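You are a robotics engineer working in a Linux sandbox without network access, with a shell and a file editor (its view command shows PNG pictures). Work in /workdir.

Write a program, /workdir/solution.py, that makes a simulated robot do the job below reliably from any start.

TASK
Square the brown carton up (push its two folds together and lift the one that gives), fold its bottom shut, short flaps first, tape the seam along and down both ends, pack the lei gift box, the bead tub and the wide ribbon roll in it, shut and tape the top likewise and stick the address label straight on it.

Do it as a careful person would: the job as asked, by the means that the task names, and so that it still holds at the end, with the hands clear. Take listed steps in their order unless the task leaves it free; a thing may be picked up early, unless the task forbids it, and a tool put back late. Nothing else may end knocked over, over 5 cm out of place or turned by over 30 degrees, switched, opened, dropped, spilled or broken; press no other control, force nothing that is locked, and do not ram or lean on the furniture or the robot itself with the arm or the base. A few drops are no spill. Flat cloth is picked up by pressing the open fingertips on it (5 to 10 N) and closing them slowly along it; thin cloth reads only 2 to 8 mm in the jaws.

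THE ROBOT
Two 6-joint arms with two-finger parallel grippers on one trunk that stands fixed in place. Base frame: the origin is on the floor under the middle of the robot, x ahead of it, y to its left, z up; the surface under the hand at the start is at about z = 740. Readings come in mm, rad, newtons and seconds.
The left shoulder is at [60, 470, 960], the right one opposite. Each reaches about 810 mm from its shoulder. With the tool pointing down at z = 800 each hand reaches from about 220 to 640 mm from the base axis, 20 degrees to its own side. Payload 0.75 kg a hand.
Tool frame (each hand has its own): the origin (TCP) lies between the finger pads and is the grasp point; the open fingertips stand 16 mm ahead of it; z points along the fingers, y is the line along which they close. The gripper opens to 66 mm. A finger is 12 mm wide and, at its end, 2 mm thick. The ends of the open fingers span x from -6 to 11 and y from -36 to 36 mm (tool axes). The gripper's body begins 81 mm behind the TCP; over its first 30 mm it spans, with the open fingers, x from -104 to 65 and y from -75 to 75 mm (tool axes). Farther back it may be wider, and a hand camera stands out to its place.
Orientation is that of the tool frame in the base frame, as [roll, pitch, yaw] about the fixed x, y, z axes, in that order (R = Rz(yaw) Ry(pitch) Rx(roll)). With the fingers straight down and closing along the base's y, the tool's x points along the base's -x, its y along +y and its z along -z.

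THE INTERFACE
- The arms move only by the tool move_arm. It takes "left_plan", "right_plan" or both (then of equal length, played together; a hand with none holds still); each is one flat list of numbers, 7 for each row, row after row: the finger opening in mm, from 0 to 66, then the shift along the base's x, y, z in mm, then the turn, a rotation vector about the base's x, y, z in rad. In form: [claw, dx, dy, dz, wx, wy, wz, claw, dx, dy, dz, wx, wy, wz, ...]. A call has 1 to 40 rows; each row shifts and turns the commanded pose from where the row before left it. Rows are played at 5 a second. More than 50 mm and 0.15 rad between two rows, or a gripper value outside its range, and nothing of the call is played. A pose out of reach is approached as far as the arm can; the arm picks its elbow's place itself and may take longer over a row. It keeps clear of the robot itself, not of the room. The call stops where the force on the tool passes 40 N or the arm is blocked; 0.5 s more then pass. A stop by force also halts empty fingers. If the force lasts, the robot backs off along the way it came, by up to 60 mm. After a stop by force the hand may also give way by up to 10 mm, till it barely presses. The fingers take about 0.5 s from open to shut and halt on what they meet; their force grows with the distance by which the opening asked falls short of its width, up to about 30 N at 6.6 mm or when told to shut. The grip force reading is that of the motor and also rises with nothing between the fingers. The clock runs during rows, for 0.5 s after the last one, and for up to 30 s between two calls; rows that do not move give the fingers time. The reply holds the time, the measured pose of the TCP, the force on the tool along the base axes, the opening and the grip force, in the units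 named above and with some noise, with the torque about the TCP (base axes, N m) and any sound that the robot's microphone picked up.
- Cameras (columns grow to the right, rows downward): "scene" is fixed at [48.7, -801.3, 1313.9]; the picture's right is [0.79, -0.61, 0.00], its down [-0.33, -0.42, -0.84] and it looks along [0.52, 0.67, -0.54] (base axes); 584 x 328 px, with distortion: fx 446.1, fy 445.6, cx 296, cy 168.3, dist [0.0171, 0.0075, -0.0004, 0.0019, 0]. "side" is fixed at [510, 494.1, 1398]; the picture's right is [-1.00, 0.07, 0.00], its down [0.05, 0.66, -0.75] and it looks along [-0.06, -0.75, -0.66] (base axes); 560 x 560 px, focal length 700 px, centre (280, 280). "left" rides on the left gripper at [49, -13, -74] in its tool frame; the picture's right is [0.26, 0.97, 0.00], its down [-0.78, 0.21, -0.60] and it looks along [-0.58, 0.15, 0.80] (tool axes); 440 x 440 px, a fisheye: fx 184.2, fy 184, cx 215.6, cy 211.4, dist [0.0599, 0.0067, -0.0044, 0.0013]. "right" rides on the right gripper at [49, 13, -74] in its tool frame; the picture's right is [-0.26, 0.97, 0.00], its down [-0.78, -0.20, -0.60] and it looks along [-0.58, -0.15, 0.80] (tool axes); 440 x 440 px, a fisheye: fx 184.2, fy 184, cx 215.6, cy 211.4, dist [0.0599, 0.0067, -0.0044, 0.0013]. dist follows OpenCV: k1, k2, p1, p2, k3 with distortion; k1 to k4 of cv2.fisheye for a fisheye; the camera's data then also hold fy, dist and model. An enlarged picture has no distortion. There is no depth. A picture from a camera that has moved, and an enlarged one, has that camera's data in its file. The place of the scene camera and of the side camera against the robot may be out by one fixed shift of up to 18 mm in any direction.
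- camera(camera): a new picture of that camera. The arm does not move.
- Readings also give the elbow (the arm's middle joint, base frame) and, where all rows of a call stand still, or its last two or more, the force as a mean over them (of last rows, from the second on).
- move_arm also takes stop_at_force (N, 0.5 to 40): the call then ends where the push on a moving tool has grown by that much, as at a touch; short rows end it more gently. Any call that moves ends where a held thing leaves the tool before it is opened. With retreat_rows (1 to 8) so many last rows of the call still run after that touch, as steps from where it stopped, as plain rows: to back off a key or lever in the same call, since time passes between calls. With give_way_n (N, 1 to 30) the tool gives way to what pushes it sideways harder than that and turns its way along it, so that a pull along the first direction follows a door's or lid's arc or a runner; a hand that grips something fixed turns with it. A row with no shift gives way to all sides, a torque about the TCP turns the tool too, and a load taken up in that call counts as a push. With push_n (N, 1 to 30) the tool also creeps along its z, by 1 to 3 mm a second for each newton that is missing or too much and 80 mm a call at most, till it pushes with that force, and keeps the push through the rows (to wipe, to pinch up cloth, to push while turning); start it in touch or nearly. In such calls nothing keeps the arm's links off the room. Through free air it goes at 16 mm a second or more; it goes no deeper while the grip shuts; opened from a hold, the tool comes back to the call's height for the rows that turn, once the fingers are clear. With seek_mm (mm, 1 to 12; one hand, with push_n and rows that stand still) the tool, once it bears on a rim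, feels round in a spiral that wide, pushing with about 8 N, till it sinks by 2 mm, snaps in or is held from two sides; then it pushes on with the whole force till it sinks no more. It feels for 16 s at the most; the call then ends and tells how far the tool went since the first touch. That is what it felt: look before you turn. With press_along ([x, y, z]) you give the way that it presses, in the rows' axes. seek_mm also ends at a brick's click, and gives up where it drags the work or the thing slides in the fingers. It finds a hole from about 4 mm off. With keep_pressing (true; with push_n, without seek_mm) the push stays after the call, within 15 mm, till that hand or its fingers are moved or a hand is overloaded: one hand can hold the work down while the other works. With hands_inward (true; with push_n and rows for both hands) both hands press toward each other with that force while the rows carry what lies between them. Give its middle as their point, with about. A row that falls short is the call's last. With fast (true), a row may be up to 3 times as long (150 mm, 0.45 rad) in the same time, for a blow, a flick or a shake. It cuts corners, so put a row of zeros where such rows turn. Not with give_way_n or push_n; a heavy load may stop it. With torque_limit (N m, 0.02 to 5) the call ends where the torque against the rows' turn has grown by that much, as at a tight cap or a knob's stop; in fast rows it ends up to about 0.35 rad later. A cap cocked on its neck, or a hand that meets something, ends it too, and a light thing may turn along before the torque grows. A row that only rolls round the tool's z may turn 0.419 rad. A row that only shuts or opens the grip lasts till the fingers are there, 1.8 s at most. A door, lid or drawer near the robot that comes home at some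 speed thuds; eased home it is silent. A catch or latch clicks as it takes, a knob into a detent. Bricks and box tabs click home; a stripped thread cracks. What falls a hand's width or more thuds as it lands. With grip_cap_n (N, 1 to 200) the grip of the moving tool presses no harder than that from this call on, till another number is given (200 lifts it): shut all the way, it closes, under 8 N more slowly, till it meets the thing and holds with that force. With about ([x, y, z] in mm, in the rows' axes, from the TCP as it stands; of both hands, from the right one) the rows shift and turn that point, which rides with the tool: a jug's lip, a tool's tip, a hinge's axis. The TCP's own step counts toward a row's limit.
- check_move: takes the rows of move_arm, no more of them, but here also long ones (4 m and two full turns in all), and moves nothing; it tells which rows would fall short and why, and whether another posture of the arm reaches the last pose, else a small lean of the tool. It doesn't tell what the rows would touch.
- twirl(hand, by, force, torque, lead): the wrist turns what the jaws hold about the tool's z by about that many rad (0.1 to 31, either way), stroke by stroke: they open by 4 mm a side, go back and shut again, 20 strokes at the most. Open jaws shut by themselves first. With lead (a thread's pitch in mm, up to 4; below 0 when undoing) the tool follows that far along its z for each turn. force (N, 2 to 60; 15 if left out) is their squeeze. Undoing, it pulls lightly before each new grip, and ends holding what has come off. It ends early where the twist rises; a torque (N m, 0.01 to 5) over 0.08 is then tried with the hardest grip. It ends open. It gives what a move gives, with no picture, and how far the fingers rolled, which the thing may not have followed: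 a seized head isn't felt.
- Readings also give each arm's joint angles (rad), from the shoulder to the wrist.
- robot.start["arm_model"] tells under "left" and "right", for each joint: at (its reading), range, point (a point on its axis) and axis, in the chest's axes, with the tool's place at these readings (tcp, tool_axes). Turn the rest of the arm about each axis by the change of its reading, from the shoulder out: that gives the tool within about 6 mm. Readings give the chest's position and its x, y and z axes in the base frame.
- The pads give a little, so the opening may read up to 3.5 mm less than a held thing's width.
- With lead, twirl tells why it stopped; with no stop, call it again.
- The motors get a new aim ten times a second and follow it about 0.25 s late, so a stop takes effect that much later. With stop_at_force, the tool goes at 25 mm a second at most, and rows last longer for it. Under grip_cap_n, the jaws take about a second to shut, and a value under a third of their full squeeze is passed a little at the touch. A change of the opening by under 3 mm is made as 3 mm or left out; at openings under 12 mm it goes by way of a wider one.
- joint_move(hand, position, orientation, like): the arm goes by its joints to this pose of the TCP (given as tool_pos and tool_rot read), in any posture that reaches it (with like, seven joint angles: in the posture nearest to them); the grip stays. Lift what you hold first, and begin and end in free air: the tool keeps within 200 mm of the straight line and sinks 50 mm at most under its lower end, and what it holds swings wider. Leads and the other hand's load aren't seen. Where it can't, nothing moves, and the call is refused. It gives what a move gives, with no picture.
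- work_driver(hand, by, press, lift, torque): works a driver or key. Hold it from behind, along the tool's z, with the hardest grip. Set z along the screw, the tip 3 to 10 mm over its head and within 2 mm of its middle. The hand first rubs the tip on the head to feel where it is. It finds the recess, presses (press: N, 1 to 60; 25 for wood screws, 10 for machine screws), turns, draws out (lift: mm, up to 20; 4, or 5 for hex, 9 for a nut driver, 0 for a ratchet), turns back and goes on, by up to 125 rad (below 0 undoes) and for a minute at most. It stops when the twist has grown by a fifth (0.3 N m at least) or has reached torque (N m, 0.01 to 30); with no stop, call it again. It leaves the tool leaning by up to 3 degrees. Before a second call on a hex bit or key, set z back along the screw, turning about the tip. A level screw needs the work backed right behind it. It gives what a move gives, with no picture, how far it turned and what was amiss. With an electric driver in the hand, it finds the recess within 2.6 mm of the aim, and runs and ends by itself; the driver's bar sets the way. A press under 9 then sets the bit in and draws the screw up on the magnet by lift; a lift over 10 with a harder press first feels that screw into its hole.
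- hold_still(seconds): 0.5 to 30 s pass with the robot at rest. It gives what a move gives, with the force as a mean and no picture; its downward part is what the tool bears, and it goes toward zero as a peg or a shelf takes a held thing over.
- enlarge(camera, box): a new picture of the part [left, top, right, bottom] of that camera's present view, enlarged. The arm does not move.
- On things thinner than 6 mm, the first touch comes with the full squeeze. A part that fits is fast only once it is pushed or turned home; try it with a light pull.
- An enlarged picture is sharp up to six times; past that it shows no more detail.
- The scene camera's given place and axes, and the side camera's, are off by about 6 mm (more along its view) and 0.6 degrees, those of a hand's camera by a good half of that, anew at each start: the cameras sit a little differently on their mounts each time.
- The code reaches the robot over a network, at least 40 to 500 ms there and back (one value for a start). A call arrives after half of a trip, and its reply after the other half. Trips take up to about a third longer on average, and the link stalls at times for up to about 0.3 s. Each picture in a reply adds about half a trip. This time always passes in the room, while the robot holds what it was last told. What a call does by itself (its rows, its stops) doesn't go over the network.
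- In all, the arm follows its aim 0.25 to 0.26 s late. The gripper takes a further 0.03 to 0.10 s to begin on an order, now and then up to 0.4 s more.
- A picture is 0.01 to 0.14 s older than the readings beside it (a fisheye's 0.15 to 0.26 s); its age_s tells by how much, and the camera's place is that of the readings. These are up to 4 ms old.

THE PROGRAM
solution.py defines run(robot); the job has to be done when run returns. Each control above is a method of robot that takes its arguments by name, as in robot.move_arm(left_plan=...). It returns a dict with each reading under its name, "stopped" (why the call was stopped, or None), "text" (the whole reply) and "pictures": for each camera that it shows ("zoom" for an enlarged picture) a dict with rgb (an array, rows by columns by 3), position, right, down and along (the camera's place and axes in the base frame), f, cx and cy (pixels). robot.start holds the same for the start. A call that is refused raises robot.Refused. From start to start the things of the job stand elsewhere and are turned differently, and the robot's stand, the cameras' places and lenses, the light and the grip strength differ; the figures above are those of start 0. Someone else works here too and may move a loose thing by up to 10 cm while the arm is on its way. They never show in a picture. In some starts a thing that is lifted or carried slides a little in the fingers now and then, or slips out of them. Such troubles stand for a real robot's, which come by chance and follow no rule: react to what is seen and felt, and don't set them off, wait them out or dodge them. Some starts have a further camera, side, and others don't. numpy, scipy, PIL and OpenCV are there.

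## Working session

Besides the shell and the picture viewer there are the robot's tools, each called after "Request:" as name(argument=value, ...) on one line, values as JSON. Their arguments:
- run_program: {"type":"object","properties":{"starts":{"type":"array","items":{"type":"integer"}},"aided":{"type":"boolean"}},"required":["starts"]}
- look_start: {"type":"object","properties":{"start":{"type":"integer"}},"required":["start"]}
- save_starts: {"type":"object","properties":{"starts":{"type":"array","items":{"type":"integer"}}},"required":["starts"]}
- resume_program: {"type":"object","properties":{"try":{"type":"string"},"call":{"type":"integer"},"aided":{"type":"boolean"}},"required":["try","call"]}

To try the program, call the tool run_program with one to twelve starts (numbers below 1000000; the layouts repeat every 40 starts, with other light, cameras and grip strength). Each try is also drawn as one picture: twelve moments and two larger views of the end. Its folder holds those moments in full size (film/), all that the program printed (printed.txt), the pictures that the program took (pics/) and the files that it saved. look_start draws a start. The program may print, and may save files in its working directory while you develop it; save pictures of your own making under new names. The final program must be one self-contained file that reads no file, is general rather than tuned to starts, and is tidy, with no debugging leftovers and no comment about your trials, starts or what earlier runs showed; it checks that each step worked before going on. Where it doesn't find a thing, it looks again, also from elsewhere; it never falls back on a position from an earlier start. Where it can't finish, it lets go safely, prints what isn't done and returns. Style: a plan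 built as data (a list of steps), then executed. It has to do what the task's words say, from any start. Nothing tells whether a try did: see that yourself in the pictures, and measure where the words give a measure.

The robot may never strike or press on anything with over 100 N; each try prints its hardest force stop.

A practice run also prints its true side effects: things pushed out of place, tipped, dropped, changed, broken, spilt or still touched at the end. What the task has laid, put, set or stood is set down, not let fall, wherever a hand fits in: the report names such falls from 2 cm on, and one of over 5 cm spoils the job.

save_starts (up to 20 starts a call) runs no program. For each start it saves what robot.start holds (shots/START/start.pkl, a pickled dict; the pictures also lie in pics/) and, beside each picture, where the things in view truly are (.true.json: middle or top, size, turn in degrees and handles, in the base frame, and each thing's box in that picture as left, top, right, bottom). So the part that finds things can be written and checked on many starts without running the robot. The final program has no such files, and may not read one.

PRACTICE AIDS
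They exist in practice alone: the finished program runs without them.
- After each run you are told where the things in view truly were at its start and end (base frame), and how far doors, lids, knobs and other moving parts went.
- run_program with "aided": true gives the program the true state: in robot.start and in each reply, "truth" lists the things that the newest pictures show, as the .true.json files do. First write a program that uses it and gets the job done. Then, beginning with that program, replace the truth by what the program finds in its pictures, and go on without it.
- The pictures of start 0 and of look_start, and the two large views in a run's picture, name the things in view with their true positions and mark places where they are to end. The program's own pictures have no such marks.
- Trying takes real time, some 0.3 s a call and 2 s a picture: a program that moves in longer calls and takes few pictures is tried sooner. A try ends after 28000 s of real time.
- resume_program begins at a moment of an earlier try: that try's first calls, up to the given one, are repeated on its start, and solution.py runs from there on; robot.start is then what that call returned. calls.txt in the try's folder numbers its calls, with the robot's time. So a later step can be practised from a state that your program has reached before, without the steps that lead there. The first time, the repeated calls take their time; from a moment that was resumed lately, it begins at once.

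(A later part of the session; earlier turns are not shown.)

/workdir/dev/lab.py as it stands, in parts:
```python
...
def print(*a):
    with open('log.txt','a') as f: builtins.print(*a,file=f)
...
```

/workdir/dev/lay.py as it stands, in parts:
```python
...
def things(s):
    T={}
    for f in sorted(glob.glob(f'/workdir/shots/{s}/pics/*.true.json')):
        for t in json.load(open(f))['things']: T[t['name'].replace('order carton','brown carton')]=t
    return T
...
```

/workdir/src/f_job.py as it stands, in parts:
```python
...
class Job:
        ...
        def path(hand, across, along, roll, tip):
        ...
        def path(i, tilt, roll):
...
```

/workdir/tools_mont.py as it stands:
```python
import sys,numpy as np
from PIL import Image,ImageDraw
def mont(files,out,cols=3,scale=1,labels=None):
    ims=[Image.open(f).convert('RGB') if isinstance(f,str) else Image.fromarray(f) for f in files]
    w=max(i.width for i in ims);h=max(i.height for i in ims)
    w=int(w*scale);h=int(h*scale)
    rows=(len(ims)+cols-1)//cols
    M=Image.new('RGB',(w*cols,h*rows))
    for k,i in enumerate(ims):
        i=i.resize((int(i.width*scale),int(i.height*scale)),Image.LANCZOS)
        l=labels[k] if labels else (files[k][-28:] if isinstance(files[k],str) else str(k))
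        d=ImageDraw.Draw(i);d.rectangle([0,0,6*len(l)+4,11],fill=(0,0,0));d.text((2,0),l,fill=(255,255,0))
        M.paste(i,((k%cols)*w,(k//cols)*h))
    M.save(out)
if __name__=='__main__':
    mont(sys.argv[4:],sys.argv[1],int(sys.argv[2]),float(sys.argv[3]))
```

```bash
cd /workdir; cat src/f_job.py
```

```text
from c_room import *

# ---------------------------------------------------------------- the job

TIP = vec(2, 0, 16)                       # the middle of the fingers' ends, in the tool frame
END, SIDE, TOP = 113.2, 78.2, 52.5        # the shut carton's outer faces, from its middle
GRIPPING = 40                             # fingertips that lean farther than this slide on card
OVERBENT = 154                            # a flap keeps about three fifths of the angle it was bent to
SHORT_FLAP = {"left": 3, "right": 1}


# The roller's strokes: along the carton, up it, the handle's slant, and the push in these two directions.
# It goes round the corners unpressed, since the soft arm would slip off them.
WALL_RUN, TOP_RUN, FREE = END + ROLLER_RADIUS, TOP + ROLLER_RADIUS, (0, 0)
TAPE_START = [
    [(WALL_RUN + 14, TOP - 40, -58, FREE)],
    [(WALL_RUN, TOP - 40, -58, FREE), (WALL_RUN, TOP - 40, -58, (-7, -1))],
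    [(WALL_RUN, TOP - 8, -58, (-7, 0))],
    [(WALL_RUN + 2, TOP - 4, -58, FREE), (WALL_RUN + 1, TOP_RUN + 8, -50, (0, 1))],
    [(END - 22, TOP_RUN + 8, -30, (-1, 0))],
    [(END - 22, TOP_RUN, -20, (-1, -8))],
    [(60, TOP_RUN, -5, (-3, -9))],
    [(30, TOP_RUN, 0, (-3, -9))]]
TAPE_TOP = [
    [(-30, TOP_RUN, 5, (-4, -9))],
    [(-70, TOP_RUN, 10, (-4, -9))],
    [(-END + 10, TOP_RUN, 12, (-4, -8))],
    [(-END + 6, TOP_RUN + 6, 20, (-2, 1)), (-WALL_RUN - 8, TOP_RUN + 3, 64, (-2, 1))],
    [(-WALL_RUN - 8, TOP - 14, 76, (0, -1))]]
TAPE_END = [
    [(-WALL_RUN, TOP - 14, 76, (6, 0))],
    [(-WALL_RUN, TOP - 50, 74, (6, -3))],
    [(-WALL_RUN - 4, TOP - 50, 72, FREE), (-WALL_RUN - 75, TOP - 20, 55, FREE)]]
# Where the left hand may hold meanwhile: its opening, and its places across the carton.
TAPE_RUN = [(66, 0, TAPE_START), (0, (52, 58), TAPE_TOP), (0, (0, 15, 30), TAPE_END)]


def touching(at, R, way, grip=0):
    """The tool pose whose foremost fingertip edge along a way lies on the surface through a point."""
    reach = np.abs(way @ R) @ vec(5, 2 + grip / 2, 0)
    return placed(TIP, at - np.multiply.outer(reach, way), R)


def moved(aim, shift, grip=None):
    """The same aim at another place, with no push."""
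    return Aim(aim.pose.shifted(shift), aim.grip if grip is None else grip, carton=aim.carton, flip=aim.flip)


def each(paths, pick):
    return {hand: pick(path) for hand, path in paths.items()}


class Job:
    def __init__(self, arms, room, eyes):
        self.arms, self.room, self.eyes = arms, room, eyes

    @property
    def carton(self):
        return self.room.carton

    def let_go(self, **aims):
        """Ease the hands' pushes where they are, so that they drag nothing, and draw them back."""
        here = {hand: Aim(self.arms[hand].pose, self.arms[hand].aim.grip) for hand in aims}
        self.arms.move(**{hand: [moved(here[hand], 4 * unit(aim.pose.p - here[hand].pose.p)), aim]
                          for hand, aim in aims.items()}, speed=80)

    # ------------------------------------------------------------ carrying the carton

    def carry_plan(self, x, y, yaw, turn=0):
        start, grip = self.carton, 56
        stages = [start]
        for part in np.linspace(0, 1, 3 + abs(turn) // 15):
            R = rot_z(part * wrap(yaw - start.pose.yaw)) @ start.pose.R @ rot_x(part * turn)
            pose = Frame(start.pose.p + part * (vec(x, y, 0) - start.pose.p), R)
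            stages.append(replace(start, angle=90).set_down(pose, 22))
        stages.append(stages[-1].set_down(stages[-1].pose))

        def path(hand, across, along, roll, tip):
            def on(carton, off=0, force=0):
                inward = carton.pose.way(1 if hand == "left" else -1, 0, 0)
                wall = carton.wall(3 if hand == "left" else 1)
                at = wall(0, -CARD / 2, 0) + carton.pose.way(0, across, along) - off * inward
                R = aimed(inward, carton.pose.R[:, 2]) @ rot_z(roll) @ rot_y(tip)
                return Aim(touching(at, R, inward), grip, force * inward, carton)
            return [on(start, 28)] + [on(carton, 0, 9) for carton in stages] + [on(stages[-1], 28)]

        options = grid((-40, -20, 0, 20, 40), range(-20, 21, 10), range(0, 360, 30), (-9, 0, 9))
        across, along, roll, tip = options
        spread = np.abs([np.sin(np.radians(roll)), np.cos(np.radians(roll))]) * grip / 2
        fits = (abs(across) + spread[0] < 64) & (abs(along) + spread[1] <= 29)
        if abs(start.angle - 90) > 3:
            fits &= spread[0] < 1
        paths = {}
        for hand in HANDS:
            cost = abs(across) / 400 + abs(along) / 100 + abs(tip) / 120
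            paths[hand] = self.room.choose(hand, lambda *o: path(hand, *o), options[:, fits], cost[fits], beside=[],
                                           least=-9)
            fits &= (across == self.room.chosen[0]) & (along == self.room.chosen[1])
        return paths

    def carry(self, x, y, yaw, turn=0):
        """Clamp the carton's ends between both hands and set it down elsewhere, turned about its length."""
        paths = self.carry_plan(x, y, yaw, turn)
        self.room.travel(**each(paths, lambda path: path[0]))
        self.arms.settle(*HANDS)
        self.arms.move(**each(paths, lambda path: [moved(path[1], 0), path[1]]), speed=30, wait=1)
        self.arms.move(**each(paths, lambda path: path[2:-2]), speed=80, turn=30)
        self.arms.move(**each(paths, lambda path: [path[-2], moved(path[-2], 0), path[-1]]), speed=35)
        self.room.carton = paths["left"][-1].carton

    # ------------------------------------------------------------ folding the flaps

    def folded(self, flaps, angle):
        return replace(self.carton, upper=tuple(angle if i in flaps else a for i, a in enumerate(self.carton.upper)))

    def on_flap(self, i, stages, grip, place, heading, last_heading, tilt, last_tilt, roll):
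        """Aims on a flap's outer face, or with forces below zero on its inner one.

        Each stage gives the flap's angle, the distance from its crease, the force and the gap.
        """
        aims, side = [], np.sign(sum(stage[2] for stage in stages))
        for angle, reach, force, gap in stages:
            flap, part = self.carton.flap(i, angle), np.clip(abs(angle) / 60 - 0.5, 0, 1)
            R = lean(bearing(side * self.carton.wall(i).R[:, 1]) + heading + part * (last_heading - heading),
                     tilt + part * (last_tilt - tilt), roll)
            at = flap(0, -side * (CARD / 2 + gap), reach) + self.carton.pose.way(place, 0, 0)
            aims.append(Aim(touching(at, R, side * flap.R[:, 1], grip), grip, force * flap.R[:, 1],
                            self.folded([i], angle)))
        return aims

    def push_short_flaps(self):
        """Both hands push the short flaps in together; their level pads keep the limp tube square."""
        stages = [(0, 52, 0, 20), (0, 52, 0, 0)] + [(a, 52, min(4, a / 8), 0) for a in np.linspace(14, 82, 6)]
        options = grid(0, 0, 0, (92, 86), (80, 72, 64), (0, 180))
        paths = {hand: self.room.choose(hand, lambda *o: self.on_flap(i, stages, 56, *o), options, options[3] / 300,
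                                        beside=[], least=-9) for hand, i in SHORT_FLAP.items()}
        self.room.travel(**each(paths, lambda path: path[0]))
        self.arms.settle(*HANDS)
        self.arms.move(**each(paths, lambda path: path[1:]), speed=45, wait=15)
        self.arms.move(**each(paths, lambda path: [moved(aim, 0) for aim in path[:0:-1]]), speed=80)
        self.room.carton = self.folded((1, 3), 48)

    def crease_short_flaps(self):
        """Each hand straddles an end wall and pinches its flap far enough down that it springs back to level."""
        def path(i, tilt, roll):
            R, aims = lean(bearing(self.carton.wall(i).R[:, 1]), tilt, roll), []
            for angle, grip, force in ((self.carton.upper[i] - 25, 66, 0), (55, 66, 0), (80, 66, 3), (105, 66, 5),
                                       (128, 56, 5), (OVERBENT, 25, 3)):
                at = self.carton.flap(i, angle)(0, -CARD / 2, 43)
                aims.append(Aim(placed(points(TIP[0], np.sign(roll) * grip / 2, TIP[2]), at, R), grip, -force * UP,
                                self.folded([i], angle + 6)))
            return aims

        options = grid((24, 27, 30), (-90, 90))
        paths = {hand: self.room.choose(hand, lambda *o: path(i, *o), options, beside=[], least=-9)
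                 for hand, i in SHORT_FLAP.items()}
        self.room.travel(**each(paths, lambda path: path[0]))
        self.arms.settle(*HANDS)
        self.arms.move(**each(paths, lambda path: path[1:]), speed=35, wait=30)
        self.look()
        self.arms.move(**each(paths, lambda path: [moved(aim, 0) for aim in path[-2::-1]]), speed=50)
        self.room.carton = self.folded((1, 3), 92)

    def bend(self, hand, i, angles, aims):
        """Take a flap through its angles; the soft arm is led only a little ahead of where its tip has got to."""
        crease, way, reached, boost = self.carton.flap(i, 0).inverse(), np.sign(angles[-1] - angles[0]), angles[0], 1
        for _ in range(12):
            ahead = np.abs(angles - reached - 26 * way).argmin()
            self.arms.move(**{hand: replace(aims[ahead], push=boost * aims[ahead].push)}, speed=50, wait=1)
            _, y, z = crease(self.arms[hand].pose(TIP))
            before, reached = reached, bearing(vec(z, y)) + 5 * way
            self.note(None, (reached, np.hypot(y, z)))
            if way * (angles[-1] - reached) < 10:
                return
            boost = min(boost + 0.3, 2.2) if way * (reached - before) < 6 else 1
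        raise Trouble("a flap does not give")

    def fold_long_flaps(self):
        """The right hand backs the carton while the left shuts the far flap, then the left holds it down."""
        room, arms, nearer = self.room, self.arms, -self.carton.pose.R[:, 1]
        options = grid(-45, 0, 0, range(30, 80, 10), 0, 0)
        backing = room.choose("right", lambda *o: self.on_flap(0, [(0, -6, 0, 18), (0, -6, 1, 0)], 60, *o),
                              options, options[3] / 50, beside=[], least=-9)
        angles = np.linspace(self.carton.upper[2], 90, 12)
        far = [(angles[0], 50, 0, 18)] + [(a, 50 + max(0, 6 - abs(a - 40) / 7), 5.5, 0) for a in angles]
        far += [(90, 50, 18, 0)]
        options = grid(-45, range(0, 76, 15), (45, 60, 75), range(30, 61, 10), (30, 35, GRIPPING), range(0, 360, 20))
        left = room.choose("left", lambda *o: self.on_flap(2, far, 0, *o), options, (options[1] + options[4]) / 300,
                           backing[1:], least=-9)
        room.travel(left=left[0], right=backing[0])
        arms.settle(*HANDS)
        arms.move(left=moved(left[1], 0), right=backing[1], speed=45)
        self.bend("left", 2, angles, left[1:])
        arms.move(left=left[-2:], right=moved(backing[1], 0), speed=45)
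        room.carton = self.folded([2], 90)
        self.note()
        near = [(0, 20, 0, 12), (0, 66, 0, 12), (0, 66, 1, 0)] + [(a, 66 - a / 5, 3.5, 0) for a in range(15, 91, 15)]
        options = grid((-40, -20, 0, 20), 0, 0, range(20, 80, 10), range(0, 70, 10), 0)
        right = room.choose("right", lambda *o: self.on_flap(0, near, 60, *o), options, options[0] / 200,
                            flips=[backing[0].flip], least=-9)
        arms.move(right=backing[0], speed=45)
        arms.move(right=right, left=[replace(left[-1], push=left[-1].push - aim.push * (1, 1, 0)) for aim in right],
                  speed=45)
        arms.robot.hold_still(seconds=5)
        self.note()
        self.let_go(left=moved(left[-1], self.carton.pose.way(-20, 5, 55)),
                    right=moved(right[-1], 15 * nearer + 60 * UP))
        room.carton = self.folded((0, 2), 52)

    # ------------------------------------------------------------ taping

    def gun_grasp(self, gun):
        """Aims high over the gun's handle, just over it, and round it."""
        def path(turn):
            grasp = Aim(Frame(gun(GUN_GRIP), lean(gun.yaw + turn, 0, 180)), 60)
            return [moved(grasp, 190 * UP), moved(grasp, 55 * UP), grasp]

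        turns = grid(range(-14, 15))
        return self.room.choose("right", path, turns, abs(turns[0]) / 5, without=("gun",))

    def take_gun(self):
        """Lift the gun with a light grip, so that it swivels nose down till its handle rests on the hand."""
        self.gun_home = self.eyes.find_gun()
        high, over, grasp = self.gun_grasp(self.gun_home)
        self.gun_taken = grasp
        self.room.travel(right=over)
        self.arms.settle("right")
        self.arms.move(right=grasp, speed=60)
        self.arms.squeeze("right", 12)
        self.room.things.pop("gun", None)
        self.hold_gun(placed(GUN_GRIP, vec(10, 0, 4), rot_y(-49) @ np.diag([1, -1, -1])))
        self.arms.move(right=moved(high, 0, 0), speed=70, wait=2)
        self.arms.squeeze("right")

    def hold_gun(self, in_hand):
        right, self.gun_in_hand = self.arms["right"], in_hand
        right.contact, right.load, right.load_at = in_hand(ROLLER), GUN_WEIGHT, in_hand(GUN_ROLL)
        right.cargo, right.holds = np.column_stack([in_hand(GUN_BALLS[:, :3]), GUN_BALLS[:, 3]]), HANDLE_WIDTH

    def return_gun(self):
        """Let the gun down nose first, so that it swivels back to level in the fingers."""
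        right, gun = self.arms["right"], self.gun_home
        grasp = moved(self.gun_taken, 0, 0)
        self.room.travel(right=moved(grasp, 190 * UP))
        self.arms.move(right=moved(grasp, 30 * UP), speed=70)
        right.empty()
        self.arms.move(right=grasp, speed=30)
        self.arms.move(right=[Aim(grip=60), Aim(), Aim(), Aim(), moved(grasp, 70 * UP, 60)])
        self.room.things["gun"] = gun_blocks(gun)

    def rolling(self, x, z, slant, push=(0, 0)):
        """The aim that has the roller over the seam, with the handle slanting the way that it goes."""
        box = self.carton.pose
        R = box.R @ rot_y(-slant) @ np.array([[0, 1, 0], [0, 0, -1], [-1, 0, 0]])
        gun = placed(ROLLER, box(vec(x, 0, z) + self.lead), R)
        return Aim(gun @ self.gun_in_hand.inverse(), 0, box.way(push[0], -np.hypot(*push) / 6, push[1]))

    def roll(self, strokes, hold):
        """Follow strokes of the roller. What it misses along a push tells where the carton is;
        what it misses where it is free to go is made up for by aiming beyond."""
        right = self.arms["right"]
        for stroke in strokes:
            x, z, _, push = stroke[-1]
            pressed = np.abs((push[0], 0, push[1])) > 4
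            free = ~pressed * vec(1, not pressed.any(), 1)
            for legs in [stroke] + [stroke[-1:]] * 3:
                aims = [self.rolling(*leg) for leg in legs]
                self.arms.move(right=aims, left=[replace(hold, push=hold.push - aim.push * (0.6, 0.6, 0)) for aim in aims],
                               speed=55, turn=28, wait=1)
                self.hold_gun(self.eyes.gun_in_hand(self.gun_in_hand))
                box = self.carton.pose
                miss = vec(x, 0, z) - box.inverse()(right.pose(right.contact))
                self.note(stroke[-1], miss)
                if length(miss * pressed) > 16:
                    raise Trouble("the roller is not on the carton")
                self.lead = self.lead + 0.5 * miss * free
                self.room.carton = replace(self.carton, pose=box.shifted(-box.way(miss * pressed * (1, 0, 0.5))))
                if length(miss * free) < 7 + 4 * pressed.any():
                    break

    def press_top(self, grip, places, strokes):
        """Left-hand aims over and on the carton's top, as near its middle as the gun's strokes allow."""
        box, beside = self.carton.pose, [self.rolling(*leg) for stroke in strokes for leg in stroke]

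        def path(x, y, heading, tilt, roll):
            aim = Aim(touching(box(x, y, TOP), lean(box.yaw + heading, tilt, roll), -UP), grip, -18 * UP,
                      replace(self.carton, upper=(90,) * 4))
            return [moved(aim, 65 * UP if grip else 25 * UP)] + [aim] * len(beside)

        options = grid(range(-85, -24, 10), places, range(-20, 21, 10) if grip else range(-75, 1, 15),
                       range(20, GRIPPING + 1, 10), range(0, 360, 180 if grip else 20))
        x, y, heading = options[:3]
        cost = abs(heading) * grip / 6600 + (y - x) / 100
        return self.room.choose("left", path, options, cost, [beside[0]] + beside, least=-9)[:2]

    def tape(self, first=0):
        """Run tape up one end, along the seam and down the other, while the left hand holds the carton."""
        if not first:
            self.take_gun()
            self.hold_gun(self.eyes.gun_in_hand(self.gun_in_hand))
            self.lead = np.zeros(3)
            self.room.travel(right=self.rolling(WALL_RUN + 40, TOP - 34, -58))
        for grip, places, strokes in TAPE_RUN[first:]:
            over, on = self.press_top(grip, places, strokes)
            self.room.travel(left=over)
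            self.arms.settle("left")
            self.arms.move(left=[replace(on, push=on.push * grip / 200), on], speed=50)
            self.room.carton = on.carton
            self.roll(strokes, on)
            self.let_go(left=over)
```

```bash
cd /workdir; cat dev/lab.py dev/mock.py solution.py last.sh
```

```text
"""experiment harness around the real motion layer"""
import sys,pickle,builtins,warnings; sys.path.insert(0,'/workdir/src'); warnings.simplefilter('ignore')
from f_job import *
from PIL import Image
np.set_printoptions(precision=1,suppress=True,linewidth=200)
V=vec
def print(*a):
    with open('log.txt','a') as f: builtins.print(*a,file=f)
class Spy:
    def __init__(s,robot,n=0): s.rb=robot; s.start=robot.start; s.n=n; s.Refused=robot.Refused; s.T={}; s.r=robot.start
    def __getattr__(s,name):
        if name.startswith('__'): raise AttributeError(name)
        def f(**k):
            r=getattr(s.rb,name)(**k); s.n+=1
            if 'truth' in r and r.get('pictures'): s.T={t['name']:t for t in r['truth']}
            if 'left_tool_pos' in r: s.r=r
            for key in r:
                if 'sound' in key: print(s.n,key,r[key])
            return r
        return f
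def tipat(p,R,off=(0,0,16)): return Frame(np.asarray(p,float)-R@np.asarray(off,float),R)
def proj(c,P):
    Q=np.asarray(P,float)-c['position']; x=Q@c['right']; y=Q@c['down']; z=Q@c['along']
    if c.get('model')=='fisheye':
        r=np.hypot(x,y)+1e-9; t=np.arctan2(r,z); k=c['dist']; d=t*(1+k[0]*t**2+k[1]*t**4+k[2]*t**6+k[3]*t**8)/r; x,y=x*d,y*d
    else: x,y=x/z,y/z
    return np.stack([c['cx']+c['f']*x,c['cy']+c.get('fy',c['f'])*y],-1)
def short(T):
    a=' '.join(sorted(''.join(w[0] for w in n.split()[2:][::-1]).replace('fb','B',1).replace('ft','T',1)+'=%.3g'%t['now'] for n,t in T.items() if 'now' in t and (abs(t['now'])>1.5) and 'back wall' not in n))
    return a+' '+' '.join(f"{n[-6:]}{[int(v) for v in T[n]['centre']]} y{T[n]['yaw']:.0f} t{T[n]['tilt']}" for n in ('brown carton',) if n in T)
class X(Arms):
    def __init__(s,robot,frm=None):
        s.k={}; s.quiet=False
        if frm:
            d=pickle.load(open(f'/workdir/runs/{frm[0]}/st_{frm[1]}.pkl','rb')); s.robot=Spy(robot,frm[1]); s.arm=d['arm']; s.k=d['k']; s.robot.r=d['r']; s.robot.T=d['T']
        else: Arms.__init__(s,Spy(robot))
        for c,p in robot.start.get('pictures',{}).items():
            if c in('side','scene'): s.k.setdefault(c,{k:v for k,v in p.items() if k!='rgb'})
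    def cal(s,st):
        y=pickle.load(open(f'/workdir/tmp/cal{st}_off.pkl','rb'))
        for i,h in enumerate(HANDS):
            a=s[h]; a.offset=y[27*i:27*i+6]/1000; a.restart(a.width,0.6)
    @property
    def T(s): return s.robot.T
    def ang(s,n): return np.nan if type(s.robot.rb).__name__=='Mock' else s.T.get('brown carton '+n,{}).get('now',np.nan)
    def play(s,rows,may_stop=False,**o):
        if ismock(s): s.robot.rb.ideal={h:chain(h,s[h].q-s[h].offset)[0] for h in rows}
        try: return Arms.play(s,rows,may_stop,**o)
        except Trouble as e: print('TROUBLE',str(e)[:110]); s.pic('side',truth=True); s.pic('scene'); raise
        finally:
            for h in rows:
                a=s[h]
                with open('track.pkl','ab') as f: pickle.dump((h,a.q,a.slack,a.trim,a.aim.push,a.pose.p,a.pose.R,a.force),f)
                if not s.quiet: print(f"{s.robot.n} t{s.robot.r['time']:.0f} {h[0]} tip{a.pose(0,0,16)} e{a.pose.p-a.aim.pose.p} F{a.force} w{a.width}")
    def mark(s):
        if hasattr(s,'job'): s.k.update(job={k:v for k,v in s.job.__dict__.items() if k not in('arms','room','eyes','note')},carton=s.job.room.carton,things=s.job.room.things)
        pickle.dump(dict(arm=s.arm,cmd={h:[a.command.p,a.command.R] for h,a in s.arm.items()},r={k:v for k,v in s.robot.r.items() if k!='pictures'},k=s.k,T=s.T),open(f'st_{s.robot.n}.pkl','wb'))
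    def pic(s,cam,box=None,truth=False):
        r=s.robot.enlarge(camera=cam,box=box) if box else s.robot.camera(camera=cam)
        p=list(r['pictures'].values())[0]; n=s.robot.n
        pickle.dump(dict(cam=cam,pic={k:v for k,v in p.items() if k!='rgb'},T=s.T,r={k:v for k,v in s.robot.r.items() if k!='pictures'}),open(f'pic_{n}.pkl','wb'))
        Image.fromarray(p['rgb']).save(f'p{n:03d}_{cam}.png'); s.mark()
        if truth: print(n,'TRUTH',short(s.T))
        return p
    def zoom(s,cam,P,half,truth=True):
        c=s.k.get(cam) or s.robot.camera(camera=cam)['pictures'][cam]
        u,v=proj(c,P); h=c['f']*half/np.linalg.norm(np.asarray(P)-c['position']); w=h*(584/328 if cam=='scene' else 1)
        W,H={'scene':(584,328),'side':(560,560)}.get(cam,(440,440)); u=np.clip(u,w,W-w); v=np.clip(v,h,H-h)
        return s.pic(cam,[max(0,int(u-w)),max(0,int(v-h)),min(W,int(u+w)),min(H,int(v+h))],truth=truth)
def guarded(f):
    def run(robot):
        try: f(robot)
        except Trouble as e:
            print('ENDED',str(e)[:100])
            if type(robot).__name__=='Mock': raise
    return run

def lying(c,yaw,angle):
    k=Carton(Frame((0,0,0),rot_z(yaw)@rot_x(90)),angle); k.pose=k.pose.shifted(V(c[0],c[1],741.6)-k.wall(0).p); return k
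def tblocks(T,edge=250):
    return PLATFORM+[Block(Frame((edge+400,0,720)),(800,2000,40))]+[Block(Frame(t['centre'],rot_z(t['yaw'])),t['size']) for n,t in T.items() if n in('order tray','label feeder','lei gift box','bead tub','wide ribbon roll','address label')]
def corner(R,toward,w=0): return max([(a,b,16) for a in(-3,7) for b in(-2-w/2,2+w/2)],key=lambda k:R@k@np.asarray(toward,float))
import os
GR=V(-43,-17,-4); RO=V(141.5,-50.5,-1)
def boxpose(T,z=None):
    t=T['brown carton']; R=rot_z(t['yaw']); p=V(*t['centre'])+R@V(0,76.6,0)
    return Frame(p,R)
def gpose(x,h='right'):
    g=x.T['red tape gun']; c=V(*g['centre']); d=V(*g['handles'][0])-c; R=x[h].pose.R
    G=Rotation.align_vectors([unit(d),-R[:,1]],[unit([-94.5,-17,0]),[0,1,0]],weights=[10,1])[0].as_matrix()
    tw=np.arange(-12,12,.25); Gs=G@rot_x(tw); k=np.argmin((np.degrees(np.arccos(Gs[:,2,2]))-g['tilt'])**2+((tw-x.k.get('tw',0))/x.k.get('tws',9))**2); G=Gs[k]; x.k.update(tw=tw[k],tws=2)
    F=Frame(c,G); H=x[h].pose.inverse()@F
    x.k['H']='tw%.0f %s'%(tw[k],H(RO).round())
    return F
def gunat(box,p,ln):
    """gun frame with the roller centre at box point p, moving toward box -x, handle leaning forward by ln"""
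    R=box.R@rot_y(-ln)@np.array([[0,1,0],[0,0,-1],[-1,0,0.]])
    return Frame(box(p)-R@RO,R)
def ismock(x): return type(x.robot.rb).__name__=='Mock'

_choose=Room.choose
def choose(self,hand,path,options,*a,**k):
    import time; t=time.time()
    try: o=_choose(self,hand,path,options,*a,**k); return o
    except Trouble: o=None; raise
    finally: say('choose',sys._getframe(1).f_code.co_name,hand,self.chosen,o and o[0].flip,self.margins,'%.1fs'%(time.time()-t))
Room.choose=choose
def say(*a):
    print(*a)
    if os.getcwd()=='/tmp/mock': builtins.print(*a)
def job(x,st=16):
    sys.path.insert(0,'/workdir/dev'); from lay import things
    room=Room(x); T=things(st)
    if st==16: T.update(pickle.load(open('/workdir/runs/044_start16/pic_4.pkl','rb'))['T'])
    room.things['stuff']=tblocks(T)[4:]
    j=Job(x,room,TrueEyes(x)); j.__dict__.update(x.k.get('job',{})); room.carton=x.k.get('carton'); x.job=j
    if 'things' in x.k: room.things=x.k['things']
    return j
def truecarton(x,j,end='bottom'):
    if ismock(x): return
    T=x.T; up=list(j.carton.upper); P=boxpose(T); names=('front','right','back','left')
    if end=='top':
        t=T['brown carton']; P=Frame(V(*t['centre'])-rot_z(t['yaw'])@V(0,76.6,0),rot_z(t['yaw'])); names=('back','right','front','left')
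    for i,n in enumerate(names):
        a=x.ang(f'{n} {end} flap')
        if a==a: up[i]=a
    j.room.carton=replace(j.carton,pose=P,upper=tuple(up)); say('  carton',P.p,P.yaw,up)

class TrueEyes:
    def __init__(s,x): s.x=x
    def find_gun(s):
        x=s.x
        if ismock(x): return x.k['gun']
        for cam in ('right','scene','side'):
            x.robot.camera(camera=cam); t=x.T.get('red tape gun')
            if t: say('gun',t['centre'],t['yaw']); return Frame(t['centre'],rot_z(t['yaw']))
        return x.k['gun']
    def gun_in_hand(s,old):
        x=s.x
        if ismock(x): return old
        x.robot.camera(camera='right'); return x['right'].pose.inverse()@gpose(x)
"""dry run of solution.py on a kinematic stand-in: catches code errors, reach and joint limits"""
import warnings; warnings.simplefilter("ignore")
import sys,os,pickle,glob,runpy,re
sys.path[:0]=['/workdir/dev','/workdir/src']
from kin import *
src=open('/workdir/solution.py').read()
class Mock:
    class Refused(Exception): pass
    def __init__(s):
        m=re.search(r"X\(robot,\('(\w+)',(\d+)\)",src); st=sys.argv[1] if len(sys.argv)>1 else '37'
        s.start=pickle.load(open(f'/workdir/shots/{st}/start.pkl','rb')); s.pics=s.start['pictures']; s.r=dict(s.start); s.n=0
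        s.T={}
        for f in sorted(glob.glob('/workdir/runs/018_start37/pic_*.pkl')): s.T.update(pickle.load(open(f,'rb'))['T'])
        s.cmd={h:[V(*s.r[h+'_tool_pos']),Rot.from_euler('xyz',s.r[h+'_tool_rot']).as_matrix()] for h in SH}
        if m:
            d=pickle.load(open(f'/workdir/runs/{m[1]}/st_{m[2]}.pkl','rb')); s.r={k:v for k,v in d['r'].items() if 'out of reach' not in k}; s.cmd={h:list(d['cmd'][h][:2]) for h in SH}; s.n=int(m[2])
            for f in sorted(glob.glob(f'/workdir/runs/{m[1]}/pic_*.pkl'),key=lambda f:int(f.split('_')[-1][:-4])):
                if int(f.split('_')[-1][:-4])<=s.n: s.T.update(pickle.load(open(f,'rb'))['T'])
        s.q={h:q6(h,s.r[h+'_joint angles']) for h in SH}
    def move_arm(s,left_plan=None,right_plan=None,**k):
        s.n+=1
        for h,pl in (('left',left_plan),('right',right_plan)):
            if pl is None: continue
            bad=set()
            for row in np.reshape(pl,(-1,7)):
                assert np.linalg.norm(row[1:4])<=50 and np.linalg.norm(row[4:])<=0.15 or k.get('fast')
                c=s.cmd[h]; c[0]=c[0]+row[1:4]; c[1]=Rv(row[4:])@c[1]
                C=[q for q in (ik(h,*c,f) for f in (0,1)) if q is not None]
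                if not C: bad.add('reach'); continue
                q=min(C,key=lambda q:np.abs(q-s.q[h]).sum())
                if np.abs(q-s.q[h]).max()>0.6: bad.add('jump')
                if ((q<LIM[:,0])|(q>LIM[:,1])).any(): bad.add('limit%s'%np.where((q<LIM[:,0])|(q>LIM[:,1]))[0])
                if abs(q[4])<0.15: bad.add('sing')
                s.q[h]=q
            if bad and s.__dict__.setdefault('w',[]).append(1) is None and len(s.w)<7: print('call',s.n,h,bad,np.round(deg(s.q[h])))
            if h in getattr(s,'ideal',{}): c=[s.ideal[h].p,s.ideal[h].R]
            s.r[h+'_tool_pos']=list(c[0]); s.r[h+'_tool_rot']=list(Rot.from_matrix(c[1]).as_euler('xyz')); s.r[h+'_joint angles']=q7(h,s.q[h]); s.r[h+'_width']=row[0]
        s.r['stopped']=None
        for h in SH: s.r[h+'_mean force']=[0,0,0]
        return dict(s.r)
    def joint_move(s,hand,position,orientation,like):
        s.n+=1; h=hand; s.cmd[h]=[V(*position),Rot.from_euler('xyz',orientation).as_matrix()]; s.q[h]=q6(h,like)
        s.r[h+'_tool_pos']=position; s.r[h+'_tool_rot']=orientation; s.r[h+'_joint angles']=like; s.r['stopped']=None; return dict(s.r)
    def check_move(s,**k): s.n+=1; return dict(text="ok")
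    def hold_still(s,**k): s.n+=1; return dict(s.r)
    def camera(s,camera): s.n+=1; return dict(pictures={camera:s.pics[camera]},truth=list(s.T.values()))
    def enlarge(s,camera,box): s.n+=1; return dict(pictures={'zoom':s.pics[camera]},truth=list(s.T.values()))
os.makedirs('/tmp/mock',exist_ok=True); os.chdir('/tmp/mock')
runpy.run_path('/workdir/solution.py')['run'](Mock()); print('mock ok')
import sys; sys.path.insert(0,'/workdir/dev')
from lab import *
import f_job
@guarded
def run(robot):
    x=X(robot,('099_start16',262)); L=x['left']; R=x['right']; x.quiet=True
    j=job(x); k=j.carton; k=replace(k,pose=Frame(k.pose.p,rot_z(-3)@k.pose.R)); j.room.carton=replace(k,pose=k.pose.shifted(V(417,-186,792.1)-k.wall(0).p))
    P=j.carry_plan(385,-200,-79,-90)
    j.room.travel(**each(P, lambda path: path[0])); x.settle(*HANDS)
    x.move(**each(P, lambda path: [moved(path[1], 0), path[1]]), speed=30, wait=1)
    n=len(P['left'])
    for i in list(range(2,n-2))+list(range(n-4,1,-1)):
        x.move(**each(P, lambda path: path[i]), speed=80, turn=30); x.zoom('side',(340,-120,830),130,False); t=x.T['brown carton']; say(i,t['centre']-P['left'][i].carton.wall(0).p,t['tilt'],L.force,R.force,L.width,R.width)
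#!/bin/bash
# last.sh [cols scale] : print last run's output, montage of own pictures
d=$(ls -d runs/* | sort -V | tail -1); echo $d; cat $d/log.txt | cut -c1-260
python3 tools_mont.py tmp/m.png ${1:-3} ${2:-1} $d/p[0-9]*.png; date
```

```bash
cd /workdir; cat dev/lay.py; ls runs/099_start16 | head -50; cat runs/099_start16/solution.py 2>/dev/null
```

```text
import json,glob,numpy as np
def things(s):
    T={}
    for f in sorted(glob.glob(f'/workdir/shots/{s}/pics/*.true.json')):
        for t in json.load(open(f))['things']: T[t['name'].replace('order carton','brown carton')]=t
    return T
if __name__=='__main__':
  names=set()
  for s in range(40):
    T=things(s); o=f'{s:2d} '; names|=set(T)
    for n in ('brown carton','order tray','address label','red tape gun'):
        t=T.get(n); o+=(f"{n[-5:]}({t['centre'][0]:.0f},{t['centre'][1]:.0f},{t['yaw']:.0f}) " if t else '- ')
    c=T.get('brown carton',{}).get('centre',[0,0])
    print(o,'dL %.0f dR %.0f'%(np.hypot(c[0]-60,c[1]-470),np.hypot(c[0]-60,c[1]+470)),'S' if glob.glob(f'/workdir/shots/{s}/pics/*side.png') else '')
  print(names)
calls.txt
film
film.png
log.txt
p256_side.png
p258_side.png
p260_side.png
p262_side.png
p263_side.png
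p264_scene.png
p269_left.png
p270_left.png
pic_256.pkl
pic_258.pkl
pic_260.pkl
pic_262.pkl
pic_263.pkl
pic_264.pkl
pic_269.pkl
pic_270.pkl
pics
printed.txt
solution.py
st_256.pkl
st_258.pkl
st_260.pkl
st_262.pkl
st_263.pkl
st_264.pkl
st_269.pkl
st_270.pkl
track.pkl
import sys; sys.path.insert(0,'/workdir/dev')
from lab import *
@guarded
def run(robot):
    x=X(robot,('098_start16',251)); L=x['left']; R=x['right']; x.quiet=True
    j=job(x); k=j.carton; k=replace(k,pose=Frame(k.pose.p,rot_z(-4)@k.pose.R)); j.room.carton=replace(k,pose=k.pose.shifted(V(366,-202,741.6)-k.wall(0).p))
    P=j.carry_plan(385,-200,-65,90)
    j.room.travel(**each(P, lambda path: path[0])); x.settle(*HANDS)
    x.move(**each(P, lambda path: [moved(path[1], 0), path[1]]), speed=30, wait=1); x.zoom('side',(380,-200,820),200)
    x.move(**each(P, lambda path: path[2:6]), speed=80, turn=30); x.zoom('side',(380,-200,820),200)
    x.move(**each(P, lambda path: path[6:-2]), speed=80, turn=30); x.zoom('side',(380,-200,820),200)
    x.move(**each(P, lambda path: [path[-2], moved(path[-2], 0), path[-1]]), speed=35); j.room.carton=P['left'][-1].carton
    x.zoom('side',(380,-200,820),200); say(j.carton.wall(0).p)
    x.zoom('side',(610,150,810),70); x.zoom('scene',(610,150,810),60); say(x.T.get('address label'),x.T.get('label feeder'))
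    j.room.travel(left=Aim(placed(TIP,V(540,165,850),lean(-9,50)),66)); x.pic('left'); x.pic('left',[130,60,310,240])
```

View /workdir/start0/pics/000_scene.png

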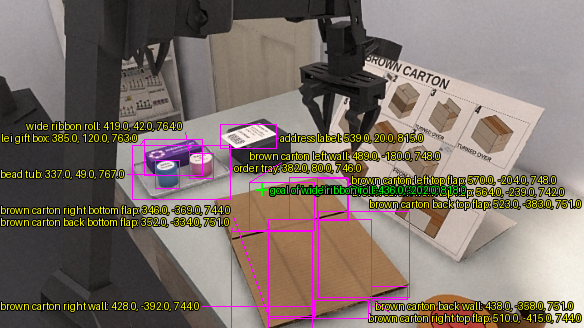

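```bash
cd /workdir; cat runs/099_start16/log.txt | cut -c1-600; python3 tools_mont.py tmp/m.png 3 0.8 runs/099_start16/p26[2349]*.png runs/099_start16/p270*; python3 - <<'E'
import sys; sys.path.insert(0,'dev')
from lay import *
T=things(16)
for n,t in T.items(): print(n,{k:v for k,v in t.items() if k not in('name','box')})
E
```

```text
choose carry_plan left [20.  0. 90. 20.] -1 [113.9  17.4  10.1   3.9] 0.2s
choose carry_plan right [20.  0. 90. 20.] 1 [135.   73.1  11.1   9.2] 0.1s
256 TRUTH Bb=90.4 Bf=90.3 Bl=90.7 Br=92.8 wl=87.5 wr=87.5 carton[368, -201, 742] y-79 t0
258 TRUTH Bb=90.4 Bf=90.3 Bl=90.6 Br=92.3 wl=87.5 wr=87.5 carton[417, -189, 791] y-76 t34
260 TRUTH Bb=90.3 Bf=90.2 Bl=90.2 Br=90.8 wl=87.6 wr=87.6 carton[416, -187, 792] y-68 t90
262 TRUTH Bb=90.3 Bf=90.2 Bl=90.1 Br=90.7 wl=87.6 wr=87.6 carton[417, -186, 792] y-68 t90
[ 454.4 -167.6  792.1]
263 TRUTH Bb=90.3 Bf=90.2 Bl=90.1 Br=90.7 wl=87.6 wr=87.6 carton[417, -186, 792] y-68 t90
264 TRUTH Bb=90.3 Bf=90.2 Bl=90.1 Br=90.7 wl=87.6 wr=87.6 carton[417, -186, 792] y-68 t90
{'name': 'address label', 'centre': [626.0, 151.0, 815.0], 'size': [76.0, 114.0, 0.0], 'yaw': -99.0, 'tilt': 0, 'foot_top_z': [814.0, 816.0]} None
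brown carton {'centre': [479.0, -87.0, 742.0], 'size': [220.0, 101.0, 4.0], 'yaw': -92.0, 'tilt': 0, 'foot_top_z': [740.0, 743.0]}
lei gift box {'centre': [495.0, 193.0, 763.0], 'size': [125.0, 52.0, 38.0], 'yaw': -97.0, 'tilt': 0, 'foot_top_z': [744.0, 782.0]}
brown carton inside {'top': [434.0, -86.0, 818.0], 'size': [208.0, 138.0], 'yaw': -92.0}
bead tub {'centre': [427.0, 246.0, 767.0], 'size': [48.0, 48.0, 46.0], 'yaw': -99.0, 'tilt': 0, 'foot_top_z': [744.0, 790.0]}
wide ribbon roll {'centre': [414.0, 165.0, 764.0], 'size': [52.0, 52.0, 40.0], 'yaw': -109.0, 'tilt': 0, 'foot_top_z': [744.0, 784.0]}
address label {'centre': [626.0, 151.0, 815.0], 'size': [76.0, 114.0, 0.0], 'yaw': -99.0, 'tilt': 0, 'foot_top_z': [814.0, 816.0]}
order tray {'centre': [455.0, 199.0, 746.0], 'size': [190.0, 160.0, 12.0], 'yaw': -99.0, 'tilt': 0, 'foot_top_z': [740.0, 752.0]}
brown carton front bottom flap {'centre': [390.0, -84.0, 742.0], 'handles': [[362.0, -48.0, 742.0]], 'moves': 'turns', 'axis': [0.03, 1.0, 0.0], 'pivot': [428.0, -86.0, 742.0], 'now': 0.0, 'shut_open': [90.0, 0.0]}
brown carton back bottom flap {'centre': [386.0, -234.0, 751.0], 'handles': [[355.0, -269.0, 751.0]], 'moves': 'turns', 'axis': [-0.03, -1.0, 0.0], 'pivot': [424.0, -235.0, 751.0], 'now': 0.0, 'shut_open': [90.0, 0.0]}
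brown carton left bottom flap {'centre': [395.0, -49.0, 748.0], 'handles': [[365.0, -72.0, 749.0]], 'moves': 'turns', 'axis': [-0.03, -1.0, 0.03], 'pivot': [433.0, -51.0, 748.0], 'now': 0.0, 'shut_open': [90.0, 0.0]}
brown carton right bottom flap {'centre': [388.0, -269.0, 744.0], 'handles': [[359.0, -245.0, 744.0]], 'moves': 'turns', 'axis': [0.03, 1.0, -0.03], 'pivot': [427.0, -271.0, 744.0], 'now': -0.0, 'shut_open': [90.0, 0.0]}
brown carton back wall {'centre': [474.0, -237.0, 751.0], 'moves': 'turns', 'axis': [-1.0, 0.03, 0.0], 'pivot': [471.0, -347.0, 749.0], 'now': 178.0, 'shut_open': [90.0, 0.0]}
brown carton left wall {'centre': [480.0, -52.0, 748.0], 'moves': 'turns', 'axis': [-1.0, 0.03, 0.0], 'pivot': [478.0, -127.0, 749.0], 'now': 2.0, 'shut_open': [90.0, 0.0]}
brown carton right wall {'centre': [473.0, -272.0, 744.0], 'moves': 'turns', 'axis': [-1.0, 0.03, 0.0], 'pivot': [476.0, -197.0, 743.0], 'now': 2.0, 'shut_open': [90.0, 0.0]}
label feeder {'centre': [651.0, 146.0, 777.0], 'size': [120.0, 118.0, 75.0], 'yaw': -99.0, 'tilt': 0, 'foot_top_z': [740.0, 815.0]}
brown carton left top flap {'centre': [565.0, -54.0, 748.0], 'handles': [[595.0, -55.0, 748.0]], 'moves': 'turns', 'axis': [0.03, 1.0, -0.03], 'pivot': [527.0, -53.0, 748.0], 'now': 0.0, 'shut_open': [90.0, 0.0]}
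```

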